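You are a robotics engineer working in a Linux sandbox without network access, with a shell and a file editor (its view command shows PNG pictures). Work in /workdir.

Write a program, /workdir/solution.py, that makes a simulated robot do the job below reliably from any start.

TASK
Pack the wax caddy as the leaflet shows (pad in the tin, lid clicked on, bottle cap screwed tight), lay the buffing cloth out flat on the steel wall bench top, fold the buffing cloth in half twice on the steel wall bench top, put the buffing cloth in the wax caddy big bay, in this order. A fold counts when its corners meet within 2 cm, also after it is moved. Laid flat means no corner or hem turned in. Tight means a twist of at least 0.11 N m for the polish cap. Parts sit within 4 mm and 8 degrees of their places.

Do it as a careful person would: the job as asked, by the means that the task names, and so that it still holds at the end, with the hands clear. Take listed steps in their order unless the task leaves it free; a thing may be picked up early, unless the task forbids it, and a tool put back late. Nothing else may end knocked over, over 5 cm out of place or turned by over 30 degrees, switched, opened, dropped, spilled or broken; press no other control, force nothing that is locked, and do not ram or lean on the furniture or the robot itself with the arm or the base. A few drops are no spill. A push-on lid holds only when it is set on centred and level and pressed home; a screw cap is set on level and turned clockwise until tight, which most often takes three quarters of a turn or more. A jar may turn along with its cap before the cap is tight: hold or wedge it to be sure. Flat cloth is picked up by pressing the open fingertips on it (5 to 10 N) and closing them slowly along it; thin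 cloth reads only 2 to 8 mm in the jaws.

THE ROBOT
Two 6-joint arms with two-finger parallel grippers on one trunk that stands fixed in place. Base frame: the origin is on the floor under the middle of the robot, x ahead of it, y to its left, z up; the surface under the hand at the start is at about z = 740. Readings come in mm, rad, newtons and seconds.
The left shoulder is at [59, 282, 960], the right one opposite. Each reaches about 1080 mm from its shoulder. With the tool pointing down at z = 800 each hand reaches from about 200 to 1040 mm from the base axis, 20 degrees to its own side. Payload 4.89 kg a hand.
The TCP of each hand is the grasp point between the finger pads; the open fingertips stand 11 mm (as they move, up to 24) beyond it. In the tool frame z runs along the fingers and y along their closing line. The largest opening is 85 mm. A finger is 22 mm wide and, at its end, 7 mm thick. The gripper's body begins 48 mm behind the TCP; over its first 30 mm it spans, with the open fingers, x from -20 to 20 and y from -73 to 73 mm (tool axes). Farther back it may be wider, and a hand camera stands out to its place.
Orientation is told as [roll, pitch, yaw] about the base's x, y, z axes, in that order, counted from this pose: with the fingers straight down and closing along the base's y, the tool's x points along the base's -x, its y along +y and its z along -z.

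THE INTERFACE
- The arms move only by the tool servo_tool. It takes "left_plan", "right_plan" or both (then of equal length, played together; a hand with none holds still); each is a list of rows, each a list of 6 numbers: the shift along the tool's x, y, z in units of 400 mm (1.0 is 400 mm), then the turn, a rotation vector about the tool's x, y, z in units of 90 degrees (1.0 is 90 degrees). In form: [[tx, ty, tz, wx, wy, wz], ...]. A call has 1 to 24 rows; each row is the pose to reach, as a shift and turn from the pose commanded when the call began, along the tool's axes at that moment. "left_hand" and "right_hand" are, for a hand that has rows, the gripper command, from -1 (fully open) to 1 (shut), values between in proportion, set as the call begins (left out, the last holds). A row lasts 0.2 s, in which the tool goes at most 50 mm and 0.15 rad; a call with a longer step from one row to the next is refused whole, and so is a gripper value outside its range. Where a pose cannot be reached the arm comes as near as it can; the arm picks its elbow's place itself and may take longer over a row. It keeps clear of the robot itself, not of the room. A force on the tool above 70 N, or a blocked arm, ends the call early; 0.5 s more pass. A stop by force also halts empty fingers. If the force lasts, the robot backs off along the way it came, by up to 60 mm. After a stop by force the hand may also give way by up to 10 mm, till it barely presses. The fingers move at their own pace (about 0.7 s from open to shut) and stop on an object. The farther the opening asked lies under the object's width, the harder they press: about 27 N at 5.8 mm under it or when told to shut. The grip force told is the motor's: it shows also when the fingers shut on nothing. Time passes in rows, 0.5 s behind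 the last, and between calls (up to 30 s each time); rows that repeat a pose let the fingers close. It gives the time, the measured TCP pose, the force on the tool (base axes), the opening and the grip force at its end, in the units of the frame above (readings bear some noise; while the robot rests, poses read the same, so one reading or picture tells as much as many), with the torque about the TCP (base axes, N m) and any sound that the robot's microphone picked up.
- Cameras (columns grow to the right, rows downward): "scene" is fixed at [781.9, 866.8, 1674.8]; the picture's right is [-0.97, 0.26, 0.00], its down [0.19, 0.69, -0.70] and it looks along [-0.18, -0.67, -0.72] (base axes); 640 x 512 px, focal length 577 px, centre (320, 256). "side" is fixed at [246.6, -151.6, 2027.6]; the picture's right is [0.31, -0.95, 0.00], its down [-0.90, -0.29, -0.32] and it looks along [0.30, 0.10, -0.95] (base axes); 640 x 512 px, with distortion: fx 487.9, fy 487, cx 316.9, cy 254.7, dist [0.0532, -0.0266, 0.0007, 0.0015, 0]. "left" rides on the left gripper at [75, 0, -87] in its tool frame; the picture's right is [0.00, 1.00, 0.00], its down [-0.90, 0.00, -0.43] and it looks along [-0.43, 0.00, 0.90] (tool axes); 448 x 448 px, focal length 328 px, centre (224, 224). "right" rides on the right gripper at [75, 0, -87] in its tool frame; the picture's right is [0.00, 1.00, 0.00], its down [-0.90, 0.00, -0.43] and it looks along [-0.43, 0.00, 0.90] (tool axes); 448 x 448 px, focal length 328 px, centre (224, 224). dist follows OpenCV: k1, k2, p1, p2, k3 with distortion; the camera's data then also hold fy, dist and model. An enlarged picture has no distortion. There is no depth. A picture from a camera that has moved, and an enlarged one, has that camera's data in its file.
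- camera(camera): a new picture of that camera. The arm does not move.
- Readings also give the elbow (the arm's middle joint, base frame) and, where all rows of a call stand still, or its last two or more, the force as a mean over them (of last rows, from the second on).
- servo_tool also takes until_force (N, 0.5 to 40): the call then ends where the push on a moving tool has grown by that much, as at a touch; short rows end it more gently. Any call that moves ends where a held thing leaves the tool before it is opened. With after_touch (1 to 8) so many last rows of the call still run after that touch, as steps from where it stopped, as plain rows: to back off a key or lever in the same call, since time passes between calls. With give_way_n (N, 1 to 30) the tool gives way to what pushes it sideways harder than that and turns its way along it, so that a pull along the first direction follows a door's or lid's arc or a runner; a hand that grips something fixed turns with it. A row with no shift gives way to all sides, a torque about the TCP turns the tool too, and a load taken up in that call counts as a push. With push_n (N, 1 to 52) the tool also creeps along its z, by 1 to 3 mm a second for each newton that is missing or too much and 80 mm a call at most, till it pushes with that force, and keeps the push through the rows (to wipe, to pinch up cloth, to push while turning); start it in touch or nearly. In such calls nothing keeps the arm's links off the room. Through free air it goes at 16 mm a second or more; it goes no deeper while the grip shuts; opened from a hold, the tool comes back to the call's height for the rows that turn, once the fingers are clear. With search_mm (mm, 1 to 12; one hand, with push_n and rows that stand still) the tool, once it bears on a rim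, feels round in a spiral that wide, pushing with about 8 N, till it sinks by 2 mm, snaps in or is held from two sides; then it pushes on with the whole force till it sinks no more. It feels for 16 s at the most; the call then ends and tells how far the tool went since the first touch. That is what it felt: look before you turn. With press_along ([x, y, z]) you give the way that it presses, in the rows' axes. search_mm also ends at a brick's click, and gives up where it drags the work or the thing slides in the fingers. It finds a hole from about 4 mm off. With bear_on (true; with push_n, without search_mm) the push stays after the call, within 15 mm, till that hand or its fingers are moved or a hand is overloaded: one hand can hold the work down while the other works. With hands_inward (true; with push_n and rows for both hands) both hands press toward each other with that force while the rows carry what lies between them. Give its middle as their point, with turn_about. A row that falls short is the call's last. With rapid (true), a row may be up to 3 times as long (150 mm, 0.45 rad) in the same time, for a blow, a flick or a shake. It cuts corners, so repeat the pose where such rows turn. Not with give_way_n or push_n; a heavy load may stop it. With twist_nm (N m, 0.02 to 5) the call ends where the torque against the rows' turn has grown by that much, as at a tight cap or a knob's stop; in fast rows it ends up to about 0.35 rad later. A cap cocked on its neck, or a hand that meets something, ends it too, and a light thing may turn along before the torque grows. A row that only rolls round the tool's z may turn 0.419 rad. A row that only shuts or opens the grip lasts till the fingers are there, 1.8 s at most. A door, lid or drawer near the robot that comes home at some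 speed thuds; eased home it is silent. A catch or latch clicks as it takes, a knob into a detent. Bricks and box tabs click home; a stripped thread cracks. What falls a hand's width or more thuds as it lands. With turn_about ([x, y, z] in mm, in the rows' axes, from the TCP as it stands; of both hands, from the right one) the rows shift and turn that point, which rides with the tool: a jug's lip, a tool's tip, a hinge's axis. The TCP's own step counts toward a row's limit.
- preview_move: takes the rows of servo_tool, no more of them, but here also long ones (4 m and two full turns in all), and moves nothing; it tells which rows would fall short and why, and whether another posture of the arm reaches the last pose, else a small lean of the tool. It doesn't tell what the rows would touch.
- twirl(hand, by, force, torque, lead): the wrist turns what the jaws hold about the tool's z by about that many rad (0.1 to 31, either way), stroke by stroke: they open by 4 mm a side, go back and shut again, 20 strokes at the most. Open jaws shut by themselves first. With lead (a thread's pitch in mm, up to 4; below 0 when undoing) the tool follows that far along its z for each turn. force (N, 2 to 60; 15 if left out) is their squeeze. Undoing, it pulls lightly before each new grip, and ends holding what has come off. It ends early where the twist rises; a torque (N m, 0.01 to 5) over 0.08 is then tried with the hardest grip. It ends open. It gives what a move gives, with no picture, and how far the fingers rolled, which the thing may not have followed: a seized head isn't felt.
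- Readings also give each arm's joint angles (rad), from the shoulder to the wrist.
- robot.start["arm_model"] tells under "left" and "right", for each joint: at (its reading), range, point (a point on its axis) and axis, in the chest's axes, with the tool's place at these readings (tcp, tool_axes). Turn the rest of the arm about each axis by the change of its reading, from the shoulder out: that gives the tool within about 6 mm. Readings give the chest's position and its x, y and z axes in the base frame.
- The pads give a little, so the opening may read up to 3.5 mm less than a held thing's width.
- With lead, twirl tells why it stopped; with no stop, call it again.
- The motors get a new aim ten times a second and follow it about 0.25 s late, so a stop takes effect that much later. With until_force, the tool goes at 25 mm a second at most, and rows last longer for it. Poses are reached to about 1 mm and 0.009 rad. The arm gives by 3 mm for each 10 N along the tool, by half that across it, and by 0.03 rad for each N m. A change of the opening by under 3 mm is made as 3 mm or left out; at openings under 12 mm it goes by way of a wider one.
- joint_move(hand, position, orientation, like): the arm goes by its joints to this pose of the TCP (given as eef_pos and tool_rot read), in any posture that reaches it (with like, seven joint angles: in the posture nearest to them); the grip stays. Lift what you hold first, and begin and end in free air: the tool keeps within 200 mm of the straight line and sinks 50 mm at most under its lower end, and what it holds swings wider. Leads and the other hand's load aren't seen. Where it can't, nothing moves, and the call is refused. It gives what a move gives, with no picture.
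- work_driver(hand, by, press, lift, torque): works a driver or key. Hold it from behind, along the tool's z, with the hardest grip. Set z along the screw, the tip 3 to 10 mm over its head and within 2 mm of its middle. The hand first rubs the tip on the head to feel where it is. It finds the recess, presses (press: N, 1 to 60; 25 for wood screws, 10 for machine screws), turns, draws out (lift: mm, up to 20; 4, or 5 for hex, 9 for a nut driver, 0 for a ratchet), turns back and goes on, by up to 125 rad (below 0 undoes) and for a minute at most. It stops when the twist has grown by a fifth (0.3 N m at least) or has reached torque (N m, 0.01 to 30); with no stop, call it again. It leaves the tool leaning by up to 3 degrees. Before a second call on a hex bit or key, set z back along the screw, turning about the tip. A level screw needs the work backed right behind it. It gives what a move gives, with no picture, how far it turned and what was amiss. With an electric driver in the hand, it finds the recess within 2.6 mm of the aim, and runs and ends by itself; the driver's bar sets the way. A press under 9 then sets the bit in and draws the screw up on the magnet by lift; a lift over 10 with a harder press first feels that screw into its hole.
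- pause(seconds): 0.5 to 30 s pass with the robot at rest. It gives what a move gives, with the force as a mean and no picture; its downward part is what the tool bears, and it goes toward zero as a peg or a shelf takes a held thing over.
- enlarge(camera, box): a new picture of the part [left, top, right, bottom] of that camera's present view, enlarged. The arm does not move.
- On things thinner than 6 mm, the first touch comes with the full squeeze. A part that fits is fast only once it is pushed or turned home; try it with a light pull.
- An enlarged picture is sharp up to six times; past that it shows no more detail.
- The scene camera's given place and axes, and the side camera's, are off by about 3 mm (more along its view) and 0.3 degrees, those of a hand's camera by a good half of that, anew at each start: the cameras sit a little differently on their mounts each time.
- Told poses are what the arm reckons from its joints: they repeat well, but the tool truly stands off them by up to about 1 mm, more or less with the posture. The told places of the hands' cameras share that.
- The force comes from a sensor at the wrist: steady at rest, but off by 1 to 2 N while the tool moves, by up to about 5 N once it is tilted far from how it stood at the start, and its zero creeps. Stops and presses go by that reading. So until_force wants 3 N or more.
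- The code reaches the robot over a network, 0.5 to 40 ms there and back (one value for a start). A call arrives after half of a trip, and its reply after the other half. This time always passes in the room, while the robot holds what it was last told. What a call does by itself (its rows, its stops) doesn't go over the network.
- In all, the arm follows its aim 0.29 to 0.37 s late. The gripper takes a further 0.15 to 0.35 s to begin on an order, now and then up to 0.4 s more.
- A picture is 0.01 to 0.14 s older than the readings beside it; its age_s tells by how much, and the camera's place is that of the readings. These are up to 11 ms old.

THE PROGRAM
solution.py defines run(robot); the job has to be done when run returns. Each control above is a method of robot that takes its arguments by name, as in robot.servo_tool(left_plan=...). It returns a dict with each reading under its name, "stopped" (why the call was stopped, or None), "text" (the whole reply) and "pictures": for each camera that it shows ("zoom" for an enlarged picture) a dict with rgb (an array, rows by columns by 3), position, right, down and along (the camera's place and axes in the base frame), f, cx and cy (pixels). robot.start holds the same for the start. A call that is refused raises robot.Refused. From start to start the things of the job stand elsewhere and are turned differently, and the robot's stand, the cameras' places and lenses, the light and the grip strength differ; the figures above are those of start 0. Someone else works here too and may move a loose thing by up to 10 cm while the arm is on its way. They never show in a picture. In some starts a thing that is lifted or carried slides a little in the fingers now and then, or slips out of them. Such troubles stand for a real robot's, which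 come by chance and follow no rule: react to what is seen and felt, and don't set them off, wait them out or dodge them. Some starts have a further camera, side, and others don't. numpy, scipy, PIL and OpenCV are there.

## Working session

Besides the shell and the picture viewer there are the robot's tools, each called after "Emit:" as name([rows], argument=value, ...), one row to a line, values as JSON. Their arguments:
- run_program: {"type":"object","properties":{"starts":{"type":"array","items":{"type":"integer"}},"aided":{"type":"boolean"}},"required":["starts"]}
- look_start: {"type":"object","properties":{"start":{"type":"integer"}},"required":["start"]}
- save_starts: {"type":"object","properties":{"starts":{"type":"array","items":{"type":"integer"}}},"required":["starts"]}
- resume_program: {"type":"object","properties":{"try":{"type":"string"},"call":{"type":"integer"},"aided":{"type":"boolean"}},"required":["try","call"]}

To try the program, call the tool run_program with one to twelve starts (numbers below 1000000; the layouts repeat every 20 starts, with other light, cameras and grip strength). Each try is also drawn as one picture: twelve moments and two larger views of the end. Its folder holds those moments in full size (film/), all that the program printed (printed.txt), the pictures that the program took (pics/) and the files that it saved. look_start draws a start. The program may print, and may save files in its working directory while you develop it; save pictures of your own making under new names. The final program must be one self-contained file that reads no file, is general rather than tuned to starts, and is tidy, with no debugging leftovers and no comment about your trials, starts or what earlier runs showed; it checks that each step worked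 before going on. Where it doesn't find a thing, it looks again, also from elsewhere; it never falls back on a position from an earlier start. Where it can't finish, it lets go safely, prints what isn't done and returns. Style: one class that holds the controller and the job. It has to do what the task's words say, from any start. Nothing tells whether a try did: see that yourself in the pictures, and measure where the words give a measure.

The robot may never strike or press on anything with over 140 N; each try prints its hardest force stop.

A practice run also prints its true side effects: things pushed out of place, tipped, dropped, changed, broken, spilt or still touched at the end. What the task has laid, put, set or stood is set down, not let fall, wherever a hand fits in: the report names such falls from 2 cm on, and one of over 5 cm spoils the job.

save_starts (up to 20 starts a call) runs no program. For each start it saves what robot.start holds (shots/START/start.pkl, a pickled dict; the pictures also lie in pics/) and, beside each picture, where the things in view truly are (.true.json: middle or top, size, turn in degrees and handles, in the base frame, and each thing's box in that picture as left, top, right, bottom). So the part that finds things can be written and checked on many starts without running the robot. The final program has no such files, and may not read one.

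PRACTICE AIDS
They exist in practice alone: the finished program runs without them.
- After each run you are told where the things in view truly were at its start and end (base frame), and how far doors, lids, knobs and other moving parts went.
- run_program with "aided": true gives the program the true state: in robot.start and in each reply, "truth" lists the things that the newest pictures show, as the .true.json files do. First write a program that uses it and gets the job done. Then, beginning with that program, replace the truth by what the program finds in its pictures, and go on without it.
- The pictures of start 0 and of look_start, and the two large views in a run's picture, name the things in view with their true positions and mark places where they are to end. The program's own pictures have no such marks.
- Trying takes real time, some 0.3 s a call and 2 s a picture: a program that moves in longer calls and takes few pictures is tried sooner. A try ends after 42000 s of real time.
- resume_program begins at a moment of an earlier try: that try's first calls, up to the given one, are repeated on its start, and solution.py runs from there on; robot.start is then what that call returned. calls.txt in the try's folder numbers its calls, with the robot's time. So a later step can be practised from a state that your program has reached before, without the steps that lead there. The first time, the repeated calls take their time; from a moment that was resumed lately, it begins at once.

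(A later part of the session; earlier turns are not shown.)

Emit:
run_program(starts=[200,201,202,203,204,205,206,207,208,209,210,211])

```text
start 200: the program ran to its end; ended at 437 s after 422 calls; force stops 0; side effects: none; picture: runs/092_start200/film.png
truly, at the start (base frame, mm): paste wax tin middle [597.0, 390.0, 759.0], turned 129.0 degrees; polish bottle middle [530.0, 265.0, 784.0], turned 117.0 degrees; detail brush middle [672.0, 163.0, 778.0], turned -102.0 degrees; applicator pad middle [622.0, -25.0, 748.0], turned 128.0 degrees; wax tin lid middle [555.0, 167.0, 752.0], turned 110.0 degrees; polish cap middle [729.0, 4.0, 748.0], turned -41.0 degrees; buffing cloth middle [817.0, 313.0, 755.0], its own corners [[843.0, 354.0, 741.0], [905.0, 299.0, 758.0], [734.0, 218.0, 742.0], [780.0, 389.0, 741.0]], 30% lying open; steel wall bench top top [680.0, -45.0, 740.0], turned -90.0 degrees; wax caddy big bay top [691.0, -380.0, 744.0], turned -90.0 degrees; wax caddy middle [730.0, -380.0, 755.0], turned -90.0 degrees; leaflet middle [936.0, -19.0, 873.0], turned -93.0 degrees
truly, at the end (base frame, mm): paste wax tin middle [839.0, -314.0, 763.0], turned -96.0 degrees; polish bottle middle [839.0, -391.0, 788.0], turned 118.0 degrees; detail brush middle [672.0, 163.0, 778.0], turned -102.0 degrees; applicator pad middle [838.0, -315.0, 786.0], turned -96.0 degrees; wax tin lid middle [839.0, -314.0, 786.0], turned -175.0 degrees; polish cap middle [729.0, 4.0, 748.0], turned -41.0 degrees; buffing cloth middle [907.0, 386.0, 753.0], its own corners [[949.0, 420.0, 741.0], [1011.0, 370.0, 754.0], [800.0, 302.0, 741.0], [882.0, 457.0, 741.0]], 30% lying open; steel wall bench top top [680.0, -45.0, 740.0], turned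 -90.0 degrees; wax caddy big bay top [691.0, -380.0, 744.0], turned -90.0 degrees
The tin is packed.
The pad is packed.
The lid is packed.
The bottle is packed.
Stopped, as the cap could not be found or picked up. Not done: pack the caddy; lay the cloth flat and fold it twice; put the cloth in the bay.

start 201: the program ran to its end; ended at 765 s after 473 calls; force stops 0; side effects: none; picture: runs/092_start201/film.png
truly, at the start (base frame, mm): paste wax tin middle [470.0, 152.0, 759.0], turned 173.0 degrees; polish bottle middle [583.0, 319.0, 784.0], turned 53.0 degrees; detail brush middle [505.0, 300.0, 778.0], turned 169.0 degrees; applicator pad middle [590.0, 192.0, 748.0], turned -29.0 degrees; wax tin lid middle [422.0, 361.0, 752.0], turned -121.0 degrees; polish cap middle [430.0, 280.0, 748.0], turned -138.0 degrees; buffing cloth middle [786.0, 321.0, 756.0], its own corners [[857.0, 378.0, 741.0], [867.0, 270.0, 757.0], [672.0, 303.0, 741.0], [789.0, 418.0, 741.0]], 31% lying open; steel wall bench top top [630.0, -45.0, 740.0], turned -90.0 degrees; wax caddy big bay top [641.0, -380.0, 744.0], turned -90.0 degrees; wax caddy middle [680.0, -380.0, 755.0], turned -90.0 degrees
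truly, at the end (base frame, mm): paste wax tin middle [788.0, -320.0, 763.0], turned -43.0 degrees; polish bottle middle [787.0, -397.0, 788.0], turned 59.0 degrees; detail brush middle [785.0, -461.0, 782.0], turned 169.0 degrees; applicator pad middle [788.0, -322.0, 786.0], turned 118.0 degrees; wax tin lid middle [788.0, -320.0, 786.0], turned 15.0 degrees; polish cap middle [787.0, -397.0, 831.0], turned -136.0 degrees; buffing cloth middle [638.0, -391.0, 748.0], its own corners [[571.0, -316.0, 751.0], [570.0, -320.0, 745.0], [572.0, -324.0, 758.0], [577.0, -312.0, 753.0]], 27% lying open; steel wall bench top top [630.0, -45.0, 740.0], turned -90.0 degrees; wax caddy big bay top [639.0, -383.0, 744.0], turned -92.0 degrees; wax caddy middle [678.0, -384.0, 755.0], turned -92.0 degrees
The tin is packed.
The pad is packed.
The lid is packed.
The bottle is packed.
The cap is packed.
The brush is packed.
The cloth lies 31% open.
The cloth was shaken out by one corner.
The cloth lies 33% open.
The cloth was laid down from two holds 276 mm apart.
The cloth lies 65% open.
The cloth was laid down from two holds 205 mm apart.
The cloth lies 95% open.
The cloth lies 97% open.
The cloth lies 96% open.
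The cloth lies 97% open.
The folded cloth measures 154 by 155 mm, staggered by 15 mm.
The job is done.

start 202: the program ran to its end; ended at 1118 s after 723 calls; force stops 0; side effects: none; picture: runs/092_start202/film.png
truly, at the start (base frame, mm): paste wax tin middle [665.0, 128.0, 759.0], turned -11.0 degrees; polish bottle middle [497.0, 400.0, 784.0], turned 56.0 degrees; detail brush middle [473.0, 272.0, 778.0], turned 120.0 degrees; applicator pad middle [567.0, -28.0, 748.0], turned 129.0 degrees; wax tin lid middle [533.0, 161.0, 752.0], turned -38.0 degrees; polish cap middle [607.0, 279.0, 748.0], turned -63.0 degrees; buffing cloth middle [801.0, 382.0, 755.0], its own corners [[849.0, 439.0, 741.0], [905.0, 379.0, 760.0], [717.0, 322.0, 742.0], [752.0, 449.0, 741.0]], 30% lying open; steel wall bench top top [680.0, 5.0, 740.0], turned -90.0 degrees; wax caddy big bay top [691.0, -330.0, 744.0], turned -90.0 degrees; wax caddy middle [730.0, -330.0, 755.0], turned -90.0 degrees
truly, at the end (base frame, mm): paste wax tin middle [843.0, -263.0, 763.0], turned 162.0 degrees; polish bottle middle [839.0, -339.0, 788.0], turned 15.0 degrees; detail brush middle [839.0, -405.0, 782.0], turned 123.0 degrees; applicator pad middle [843.0, -263.0, 786.0], turned -98.0 degrees; wax tin lid middle [843.0, -263.0, 786.0], turned 102.0 degrees; polish cap middle [839.0, -339.0, 831.0], turned -49.0 degrees; buffing cloth middle [689.0, -335.0, 750.0], its own corners [[632.0, -252.0, 751.0], [628.0, -260.0, 749.0], [629.0, -256.0, 745.0], [625.0, -266.0, 755.0]], 25% lying open; steel wall bench top top [680.0, 5.0, 740.0], turned -90.0 degrees; wax caddy big bay top [692.0, -325.0, 744.0], turned -92.0 degrees
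The tin is packed.
The pad is packed.
The lid is packed.
The bottle is packed.
The cap is packed.
The brush is packed.
The cloth lies 29% open.
The cloth was shaken out by one corner.
The cloth lies 33% open.
The cloth was laid down from two holds 220 mm apart.
The cloth lies 37% open.
The cloth lies 37% open.
The cloth was laid down from two holds 227 mm apart.
The cloth lies 52% open.
The cloth lies 50% open.
The cloth was shaken out by one corner.
The cloth lies 26% open.
The cloth was shaken out by one corner.
The cloth lies 22% open.
The cloth was laid down from two holds 146 mm apart.
The cloth lies 30% open.
The cloth lies 30% open.
The cloth was laid down from two holds 180 mm apart.
The cloth lies 60% open.
The cloth was laid down from two holds 208 mm apart.
The cloth lies 78% open.
The cloth lies 85% open.
The cloth lies 79% open.
The cloth was laid down from two holds 190 mm apart.
The cloth lies 77% open.
The cloth lies 92% open.
The cloth lies 89% open.
The cloth lies 97% open.
The folded cloth measures 151 by 155 mm, staggered by 14 mm.
The job is done.

start 203: the program ran to its end; ended at 600 s after 360 calls; force stops 0; side effects: none; picture: runs/092_start203/film.png
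truly, at the start (base frame, mm): paste wax tin middle [344.0, -13.0, 759.0], turned -151.0 degrees; polish bottle middle [374.0, 242.0, 784.0], turned -1.0 degrees; detail brush middle [645.0, 124.0, 778.0], turned -98.0 degrees; applicator pad middle [719.0, 142.0, 748.0], turned -101.0 degrees; wax tin lid middle [513.0, -6.0, 752.0], turned -98.0 degrees; polish cap middle [614.0, 341.0, 748.0], turned 8.0 degrees; buffing cloth middle [750.0, 306.0, 755.0], its own corners [[789.0, 347.0, 741.0], [849.0, 297.0, 753.0], [647.0, 235.0, 741.0], [713.0, 392.0, 741.0]], 32% lying open; steel wall bench top top [630.0, -45.0, 740.0], turned -90.0 degrees; wax caddy big bay top [641.0, -380.0, 744.0], turned -90.0 degrees; wax caddy middle [680.0, -380.0, 755.0], turned -90.0 degrees; leaflet middle [908.0, 39.0, 873.0], turned -86.0 degrees
truly, at the end (base frame, mm): paste wax tin middle [797.0, -311.0, 763.0], turned 3.0 degrees; polish bottle middle [796.0, -387.0, 788.0], turned -21.0 degrees; detail brush middle [794.0, -452.0, 782.0], turned -99.0 degrees; applicator pad middle [797.0, -309.0, 786.0], turned 64.0 degrees; wax tin lid middle [797.0, -311.0, 786.0], turned 37.0 degrees; polish cap middle [796.0, -387.0, 831.0], turned 45.0 degrees; buffing cloth middle [641.0, -377.0, 751.0], its own corners [[576.0, -304.0, 748.0], [575.0, -301.0, 745.0], [584.0, -310.0, 754.0], [587.0, -291.0, 749.0]], 26% lying open; steel wall bench top top [630.0, -45.0, 740.0], turned -90.0 degrees; wax caddy big bay top [646.0, -374.0, 744.0], turned -91.0 degrees; wax caddy middle [685.0, -375.0, 755.0], turned -91.0 degrees
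The tin is packed.
The pad is packed.
The lid is packed.
The bottle is packed.
The cap is packed.
The brush is packed.
The cloth lies 31% open.
The cloth was shaken out by one corner.
The cloth lies 37% open.
The cloth was laid down from two holds 347 mm apart.
The cloth lies 68% open.
The cloth was laid down from two holds 205 mm apart.
The cloth lies 97% open.
The folded cloth measures 154 by 152 mm, staggered by 13 mm.
The job is done.

start 204: the program ran to its end; ended at 598 s after 376 calls; force stops 0; side effects: none; picture: runs/092_start204/film.png
truly, at the start (base frame, mm): paste wax tin middle [478.0, 35.0, 759.0], turned 59.0 degrees; polish bottle middle [514.0, 334.0, 784.0], turned -104.0 degrees; detail brush middle [409.0, 270.0, 778.0], turned 115.0 degrees; applicator pad middle [410.0, 118.0, 748.0], turned 113.0 degrees; wax tin lid middle [658.0, 84.0, 752.0], turned -117.0 degrees; polish cap middle [560.0, 126.0, 748.0], turned -124.0 degrees; buffing cloth middle [687.0, 382.0, 754.0], its own corners [[722.0, 429.0, 741.0], [790.0, 377.0, 753.0], [604.0, 307.0, 741.0], [634.0, 451.0, 741.0]], 33% lying open; steel wall bench top top [580.0, 5.0, 740.0], turned -90.0 degrees; wax caddy big bay top [591.0, -330.0, 744.0], turned -90.0 degrees; wax caddy middle [630.0, -330.0, 755.0], turned -90.0 degrees; leaflet middle [857.0, 51.0, 873.0], turned -92.0 degrees
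truly, at the end (base frame, mm): paste wax tin middle [740.0, -268.0, 763.0], turned -151.0 degrees; polish bottle middle [740.0, -345.0, 788.0], turned -145.0 degrees; detail brush middle [738.0, -411.0, 782.0], turned 115.0 degrees; applicator pad middle [742.0, -268.0, 786.0], turned -85.0 degrees; wax tin lid middle [740.0, -268.0, 786.0], turned 18.0 degrees; polish cap middle [740.0, -345.0, 831.0], turned -111.0 degrees; buffing cloth middle [593.0, -332.0, 749.0], its own corners [[530.0, -253.0, 749.0], [528.0, -257.0, 747.0], [524.0, -270.0, 755.0], [532.0, -252.0, 750.0]], 26% lying open; steel wall bench top top [580.0, 5.0, 740.0], turned -90.0 degrees; wax caddy big bay top [591.0, -330.0, 744.0], turned -92.0 degrees; wax caddy middle [630.0, -332.0, 755.0], turned -92.0 degrees; wing nut middle [510.0, 820.0, 750.0], turned -90.0 degrees
The tin is packed.
The pad is packed.
The lid is packed.
The bottle is packed.
The cap is packed.
The brush is packed.
The cloth lies 32% open.
The cloth was shaken out by one corner.
The cloth lies 28% open.
The cloth was laid down from two holds 324 mm apart.
The cloth lies 69% open.
The cloth was laid down from two holds 205 mm apart.
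The cloth lies 91% open.
The cloth lies 98% open.
The folded cloth measures 152 by 160 mm, staggered by 11 mm.
The job is done.

start 205: the program ran to its end; ended at 715 s after 463 calls; force stops 0; side effects: none; picture: runs/092_start205/film.png
truly, at the start (base frame, mm): paste wax tin middle [663.0, 386.0, 759.0], turned -168.0 degrees; polish bottle middle [537.0, 373.0, 784.0], turned -19.0 degrees; detail brush middle [593.0, 313.0, 778.0], turned -116.0 degrees; applicator pad middle [796.0, -22.0, 748.0], turned -65.0 degrees; wax tin lid middle [595.0, 28.0, 752.0], turned -163.0 degrees; polish cap middle [459.0, 127.0, 748.0], turned 60.0 degrees; buffing cloth middle [824.0, 311.0, 757.0], its own corners [[868.0, 378.0, 741.0], [912.0, 295.0, 753.0], [723.0, 238.0, 742.0], [807.0, 396.0, 741.0]], 31% lying open; steel wall bench top top [680.0, -45.0, 740.0], turned -90.0 degrees; wax caddy big bay top [691.0, -380.0, 744.0], turned -90.0 degrees; wax caddy middle [730.0, -380.0, 755.0], turned -90.0 degrees
truly, at the end (base frame, mm): paste wax tin middle [837.0, -314.0, 763.0], turned -32.0 degrees; polish bottle middle [838.0, -391.0, 788.0], turned -18.0 degrees; detail brush middle [838.0, -455.0, 782.0], turned -117.0 degrees; applicator pad middle [836.0, -314.0, 786.0], turned 73.0 degrees; wax tin lid middle [837.0, -314.0, 786.0], turned -27.0 degrees; polish cap middle [838.0, -391.0, 831.0], turned 119.0 degrees; buffing cloth middle [692.0, -393.0, 750.0], its own corners [[626.0, -328.0, 745.0], [616.0, -327.0, 750.0], [625.0, -317.0, 749.0], [624.0, -327.0, 747.0]], 26% lying open; steel wall bench top top [680.0, -45.0, 740.0], turned -90.0 degrees; wax caddy big bay top [690.0, -381.0, 744.0], turned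 -90.0 degrees; wing nut middle [610.0, 770.0, 750.0], turned -90.0 degrees
The tin is packed.
The pad is packed.
The lid is packed.
The bottle is packed.
The cap is packed.
The brush is packed.
The cloth lies 31% open.
The cloth was shaken out by one corner.
The cloth lies 36% open.
The cloth was laid down from two holds 358 mm apart.
The cloth lies 57% open.
The cloth was laid down from two holds 205 mm apart.
The cloth lies 85% open.
The cloth lies 89% open.
The cloth lies 90% open.
The cloth lies 96% open.
The cloth lies 98% open.
The folded cloth measures 154 by 155 mm, staggered by 18 mm.
The job is done.

start 206: the program ran to its end; ended at 611 s after 376 calls; force stops 0; side effects: none; picture: runs/092_start206/film.png
truly, at the start (base frame, mm): paste wax tin middle [650.0, -6.0, 759.0], turned -145.0 degrees; polish bottle middle [304.0, 206.0, 784.0], turned -78.0 degrees; detail brush middle [589.0, 395.0, 778.0], turned 1.0 degrees; applicator pad middle [488.0, 105.0, 748.0], turned -40.0 degrees; wax tin lid middle [442.0, 279.0, 752.0], turned -15.0 degrees; polish cap middle [374.0, 361.0, 748.0], turned -137.0 degrees; buffing cloth middle [724.0, 301.0, 754.0], its own corners [[763.0, 344.0, 741.0], [825.0, 285.0, 763.0], [630.0, 220.0, 742.0], [684.0, 373.0, 741.0]], 31% lying open; steel wall bench top top [580.0, -45.0, 740.0], turned -90.0 degrees; wax caddy big bay top [591.0, -380.0, 744.0], turned -90.0 degrees; leaflet middle [871.0, -34.0, 873.0], turned -91.0 degrees; wax caddy middle [630.0, -380.0, 755.0], turned -90.0 degrees
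truly, at the end (base frame, mm): paste wax tin middle [745.0, -314.0, 763.0], turned -10.0 degrees; polish bottle middle [742.0, -392.0, 788.0], turned -71.0 degrees; detail brush middle [741.0, -455.0, 782.0], turned 4.0 degrees; applicator pad middle [744.0, -316.0, 786.0], turned 102.0 degrees; wax tin lid middle [745.0, -314.0, 786.0], turned 121.0 degrees; polish cap middle [742.0, -392.0, 831.0], turned -73.0 degrees; buffing cloth middle [596.0, -389.0, 749.0], its own corners [[515.0, -331.0, 746.0], [524.0, -326.0, 752.0], [528.0, -317.0, 747.0], [515.0, -328.0, 747.0]], 26% lying open; steel wall bench top top [580.0, -45.0, 740.0], turned -90.0 degrees; wax caddy big bay top [594.0, -378.0, 744.0], turned -91.0 degrees; wing nut middle [510.0, 770.0, 750.0], turned -90.0 degrees; wax caddy middle [633.0, -379.0, 755.0], turned -91.0 degrees; tall head nut middle [510.0, 830.0, 754.0], turned -90.0 degrees; air cleaner lid middle [590.0, 800.0, 746.0], turned -90.0 degrees
The tin is packed.
The pad is packed.
The lid is packed.
The bottle is packed.
The cap is packed.
The brush is packed.
The cloth lies 30% open.
The cloth was shaken out by one corner.
The cloth lies 32% open.
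The cloth was laid down from two holds 312 mm apart.
The cloth lies 70% open.
The cloth was laid down from two holds 205 mm apart.
The cloth lies 93% open.
The cloth lies 99% open.
The folded cloth measures 155 by 154 mm, staggered by 17 mm.
The job is done.

start 207: the program ran to its end; ended at 650 s after 434 calls; force stops 0; side effects: none; picture: runs/092_start207/film.png
truly, at the start (base frame, mm): paste wax tin middle [640.0, -124.0, 759.0], turned -176.0 degrees; polish bottle middle [434.0, 161.0, 784.0], turned 38.0 degrees; detail brush middle [603.0, 236.0, 778.0], turned -127.0 degrees; applicator pad middle [781.0, 42.0, 748.0], turned -166.0 degrees; wax tin lid middle [576.0, 116.0, 752.0], turned 156.0 degrees; polish cap middle [687.0, 273.0, 748.0], turned 59.0 degrees; buffing cloth middle [803.0, 330.0, 756.0], its own corners [[896.0, 383.0, 741.0], [886.0, 275.0, 755.0], [696.0, 309.0, 742.0], [802.0, 412.0, 741.0]], 31% lying open; steel wall bench top top [730.0, -95.0, 740.0], turned -90.0 degrees; wax caddy big bay top [741.0, -430.0, 744.0], turned -90.0 degrees
truly, at the end (base frame, mm): paste wax tin middle [887.0, -361.0, 763.0], turned -23.0 degrees; polish bottle middle [886.0, -436.0, 788.0], turned 37.0 degrees; detail brush middle [885.0, -502.0, 782.0], turned -126.0 degrees; applicator pad middle [886.0, -361.0, 786.0], turned -14.0 degrees; wax tin lid middle [887.0, -361.0, 786.0], turned -99.0 degrees; polish cap middle [886.0, -436.0, 831.0], turned 114.0 degrees; buffing cloth middle [735.0, -429.0, 749.0], its own corners [[655.0, -365.0, 746.0], [666.0, -367.0, 751.0], [668.0, -359.0, 748.0], [657.0, -363.0, 749.0]], 26% lying open; steel wall bench top top [730.0, -95.0, 740.0], turned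 -90.0 degrees; wax caddy big bay top [737.0, -428.0, 744.0], turned -90.0 degrees
The tin is packed.
The pad is packed.
The lid is packed.
The bottle is packed.
The cap is packed.
The brush is packed.
The cloth lies 32% open.
The cloth was shaken out by one corner.
The cloth lies 32% open.
The cloth was laid down from two holds 350 mm apart.
The cloth lies 46% open.
The cloth was laid down from two holds 205 mm apart.
The cloth lies 84% open.
The cloth lies 100% open.
The folded cloth measures 152 by 153 mm, staggered by 6 mm.
The job is done.

start 208: the program ran to its end; ended at 1146 s after 701 calls; force stops 0; side effects: none; picture: runs/092_start208/film.png
truly, at the start (base frame, mm): paste wax tin middle [434.0, 392.0, 759.0], turned -81.0 degrees; polish bottle middle [491.0, 96.0, 784.0], turned 167.0 degrees; detail brush middle [313.0, 238.0, 778.0], turned 140.0 degrees; applicator pad middle [411.0, 183.0, 748.0], turned 99.0 degrees; wax tin lid middle [619.0, 190.0, 752.0], turned -25.0 degrees; polish cap middle [449.0, 531.0, 748.0], turned 170.0 degrees; buffing cloth middle [703.0, 472.0, 756.0], its own corners [[739.0, 510.0, 741.0], [790.0, 442.0, 757.0], [601.0, 416.0, 741.0], [704.0, 565.0, 741.0]], 31% lying open; steel wall bench top top [580.0, 55.0, 740.0], turned -90.0 degrees; wax caddy big bay top [591.0, -280.0, 744.0], turned -90.0 degrees; wax caddy middle [630.0, -280.0, 755.0], turned -90.0 degrees; leaflet middle [828.0, 82.0, 873.0], turned -85.0 degrees
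truly, at the end (base frame, mm): paste wax tin middle [742.0, -205.0, 763.0], turned 59.0 degrees; polish bottle middle [744.0, -283.0, 788.0], turned 154.0 degrees; detail brush middle [744.0, -349.0, 782.0], turned 140.0 degrees; applicator pad middle [742.0, -205.0, 786.0], turned -121.0 degrees; wax tin lid middle [742.0, -205.0, 786.0], turned 111.0 degrees; polish cap middle [744.0, -283.0, 831.0], turned -60.0 degrees; buffing cloth middle [588.0, -274.0, 749.0], its own corners [[523.0, -198.0, 745.0], [537.0, -204.0, 762.0], [536.0, -192.0, 755.0], [531.0, -199.0, 747.0]], 26% lying open; steel wall bench top top [580.0, 55.0, 740.0], turned -90.0 degrees; wax caddy big bay top [593.0, -276.0, 744.0], turned -89.0 degrees; wax caddy middle [632.0, -276.0, 755.0], turned -89.0 degrees
The tin is packed.
The pad is packed.
The lid is packed.
The bottle is packed.
The cap is packed.
The brush is packed.
The cloth lies 31% open.
The cloth was shaken out by one corner.
The cloth lies 35% open.
The cloth was laid down from two holds 290 mm apart.
The cloth lies 59% open.
The cloth was laid down from two holds 205 mm apart.
The cloth lies 93% open.
The cloth lies 93% open.
The cloth lies 95% open.
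The cloth lies 91% open.
The cloth lies 94% open.
The cloth lies 96% open.
The cloth was laid down from two holds 205 mm apart.
The cloth lies 90% open.
The cloth lies 97% open.
The cloth lies 98% open.
The cloth lies 100% open.
The folded cloth measures 153 by 154 mm, staggered by 15 mm.
The job is done.

start 209: the program ran to its end; ended at 631 s after 407 calls; force stops 0; side effects: none; picture: runs/092_start209/film.png
truly, at the start (base frame, mm): paste wax tin middle [349.0, 9.0, 759.0], turned -133.0 degrees; polish bottle middle [599.0, 415.0, 784.0], turned -73.0 degrees; detail brush middle [533.0, 104.0, 778.0], turned 96.0 degrees; applicator pad middle [615.0, 2.0, 748.0], turned 41.0 degrees; wax tin lid middle [465.0, -93.0, 752.0], turned 160.0 degrees; polish cap middle [410.0, 306.0, 748.0], turned 168.0 degrees; buffing cloth middle [750.0, 256.0, 756.0], its own corners [[792.0, 294.0, 741.0], [835.0, 230.0, 764.0], [659.0, 217.0, 742.0], [714.0, 344.0, 741.0]], 30% lying open; steel wall bench top top [630.0, -95.0, 740.0], turned -90.0 degrees; wax caddy big bay top [641.0, -430.0, 744.0], turned -90.0 degrees; wax caddy middle [680.0, -430.0, 755.0], turned -90.0 degrees
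truly, at the end (base frame, mm): paste wax tin middle [788.0, -363.0, 763.0], turned 6.0 degrees; polish bottle middle [789.0, -439.0, 788.0], turned -126.0 degrees; detail brush middle [789.0, -506.0, 782.0], turned 96.0 degrees; applicator pad middle [787.0, -364.0, 786.0], turned 177.0 degrees; wax tin lid middle [788.0, -363.0, 786.0], turned -64.0 degrees; polish cap middle [789.0, -439.0, 831.0], turned 173.0 degrees; buffing cloth middle [642.0, -433.0, 750.0], its own corners [[575.0, -356.0, 748.0], [574.0, -362.0, 745.0], [577.0, -365.0, 752.0], [585.0, -352.0, 751.0]], 26% lying open; steel wall bench top top [630.0, -95.0, 740.0], turned -90.0 degrees; wax caddy big bay top [641.0, -430.0, 744.0], turned -90.0 degrees; wing nut middle [560.0, 720.0, 750.0], turned -90.0 degrees; tall head nut middle [560.0, 780.0, 754.0], turned -90.0 degrees; wax caddy middle [680.0, -430.0, 755.0], turned -90.0 degrees; air cleaner lid middle [640.0, 750.0, 746.0], turned -90.0 degrees; tall head nut middle [560.0, 835.0, 754.0], turned -90.0 degrees
The tin is packed.
The pad is packed.
The lid is packed.
The bottle is packed.
The cap is packed.
The brush is packed.
The cloth lies 30% open.
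The cloth was shaken out by one corner.
The cloth lies 29% open.
The cloth was laid down from two holds 306 mm apart.
The cloth lies 75% open.
The cloth was laid down from two holds 204 mm apart.
The cloth lies 81% open.
The cloth lies 88% open.
The cloth lies 97% open.
The folded cloth measures 155 by 153 mm, staggered by 14 mm.
The job is done.

start 210: the program ran to its end; ended at 592 s after 387 calls; force stops 0; side effects: none; picture: runs/092_start210/film.png
truly, at the start (base frame, mm): paste wax tin middle [609.0, -40.0, 759.0], turned -131.0 degrees; polish bottle middle [535.0, 363.0, 784.0], turned 156.0 degrees; detail brush middle [593.0, 415.0, 778.0], turned -92.0 degrees; applicator pad middle [482.0, 114.0, 748.0], turned 45.0 degrees; wax tin lid middle [302.0, 46.0, 752.0], turned 41.0 degrees; polish cap middle [406.0, 316.0, 748.0], turned -37.0 degrees; buffing cloth middle [716.0, 343.0, 755.0], its own corners [[739.0, 417.0, 741.0], [818.0, 358.0, 762.0], [643.0, 236.0, 741.0], [666.0, 417.0, 741.0]], 31% lying open; steel wall bench top top [580.0, -45.0, 740.0], turned -90.0 degrees; wax caddy big bay top [591.0, -380.0, 744.0], turned -90.0 degrees; wax caddy middle [630.0, -380.0, 755.0], turned -90.0 degrees; leaflet middle [863.0, 0.0, 873.0], turned -84.0 degrees
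truly, at the end (base frame, mm): paste wax tin middle [739.0, -314.0, 763.0], turned 5.0 degrees; polish bottle middle [740.0, -390.0, 788.0], turned 109.0 degrees; detail brush middle [739.0, -456.0, 782.0], turned -92.0 degrees; applicator pad middle [738.0, -315.0, 786.0], turned -179.0 degrees; wax tin lid middle [739.0, -314.0, 786.0], turned 176.0 degrees; polish cap middle [740.0, -390.0, 831.0], turned -28.0 degrees; buffing cloth middle [585.0, -382.0, 749.0], its own corners [[515.0, -311.0, 745.0], [517.0, -311.0, 752.0], [520.0, -304.0, 748.0], [521.0, -310.0, 747.0]], 25% lying open; steel wall bench top top [580.0, -45.0, 740.0], turned -90.0 degrees; wax caddy big bay top [591.0, -380.0, 744.0], turned -90.0 degrees; wing nut middle [510.0, 770.0, 750.0], turned -90.0 degrees; wax caddy middle [630.0, -380.0, 755.0], turned -90.0 degrees; air cleaner lid middle [590.0, 800.0, 746.0], turned -90.0 degrees
The tin is packed.
The pad is packed.
The lid is packed.
The bottle is packed.
The cap is packed.
The brush is packed.
The cloth lies 30% open.
The cloth was shaken out by one corner.
The cloth lies 33% open.
The cloth was laid down from two holds 346 mm apart.
The cloth lies 68% open.
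The cloth was laid down from two holds 205 mm apart.
The cloth lies 94% open.
The cloth lies 97% open.
The folded cloth measures 152 by 152 mm, staggered by 9 mm.
The job is done.

start 211: the program ran to its end; ended at 284 s after 343 calls; force stops 0; side effects: none; picture: runs/092_start211/film.png
truly, at the start (base frame, mm): paste wax tin middle [334.0, -31.0, 759.0], turned 72.0 degrees; polish bottle middle [607.0, 299.0, 784.0], turned 144.0 degrees; detail brush middle [581.0, 75.0, 778.0], turned -4.0 degrees; applicator pad middle [545.0, 184.0, 748.0], turned -79.0 degrees; wax tin lid middle [553.0, -80.0, 752.0], turned -115.0 degrees; polish cap middle [669.0, -173.0, 748.0], turned 77.0 degrees; buffing cloth middle [779.0, 193.0, 754.0], its own corners [[812.0, 232.0, 741.0], [882.0, 193.0, 748.0], [680.0, 126.0, 741.0], [755.0, 281.0, 741.0]], 30% lying open; steel wall bench top top [630.0, -145.0, 740.0], turned -90.0 degrees; wax caddy big bay top [641.0, -480.0, 744.0], turned -90.0 degrees; wax caddy middle [680.0, -480.0, 755.0], turned -90.0 degrees; leaflet middle [897.0, -100.0, 873.0], turned -98.0 degrees
truly, at the end (base frame, mm): paste wax tin middle [625.0, -320.0, 768.0], turned 85.0 degrees; polish bottle middle [607.0, 299.0, 784.0], turned 144.0 degrees; detail brush middle [581.0, 75.0, 778.0], turned -4.0 degrees; applicator pad middle [545.0, 184.0, 748.0], turned -79.0 degrees; wax tin lid middle [553.0, -80.0, 752.0], turned -115.0 degrees; polish cap middle [669.0, -173.0, 748.0], turned 77.0 degrees; buffing cloth middle [853.0, 280.0, 753.0], its own corners [[874.0, 326.0, 741.0], [943.0, 295.0, 746.0], [766.0, 189.0, 741.0], [835.0, 347.0, 762.0]], 24% lying open; steel wall bench top top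 [630.0, -145.0, 740.0], turned -90.0 degrees; wax caddy big bay top [641.0, -480.0, 744.0], turned -90.0 degrees; wing nut middle [560.0, 670.0, 750.0], turned -90.0 degrees; wax caddy middle [680.0, -480.0, 755.0], turned -90.0 degrees
Stopped, as the tin could not be found or picked up. Not done: pack the caddy; lay the cloth flat and fold it twice; put the cloth in the bay.
```

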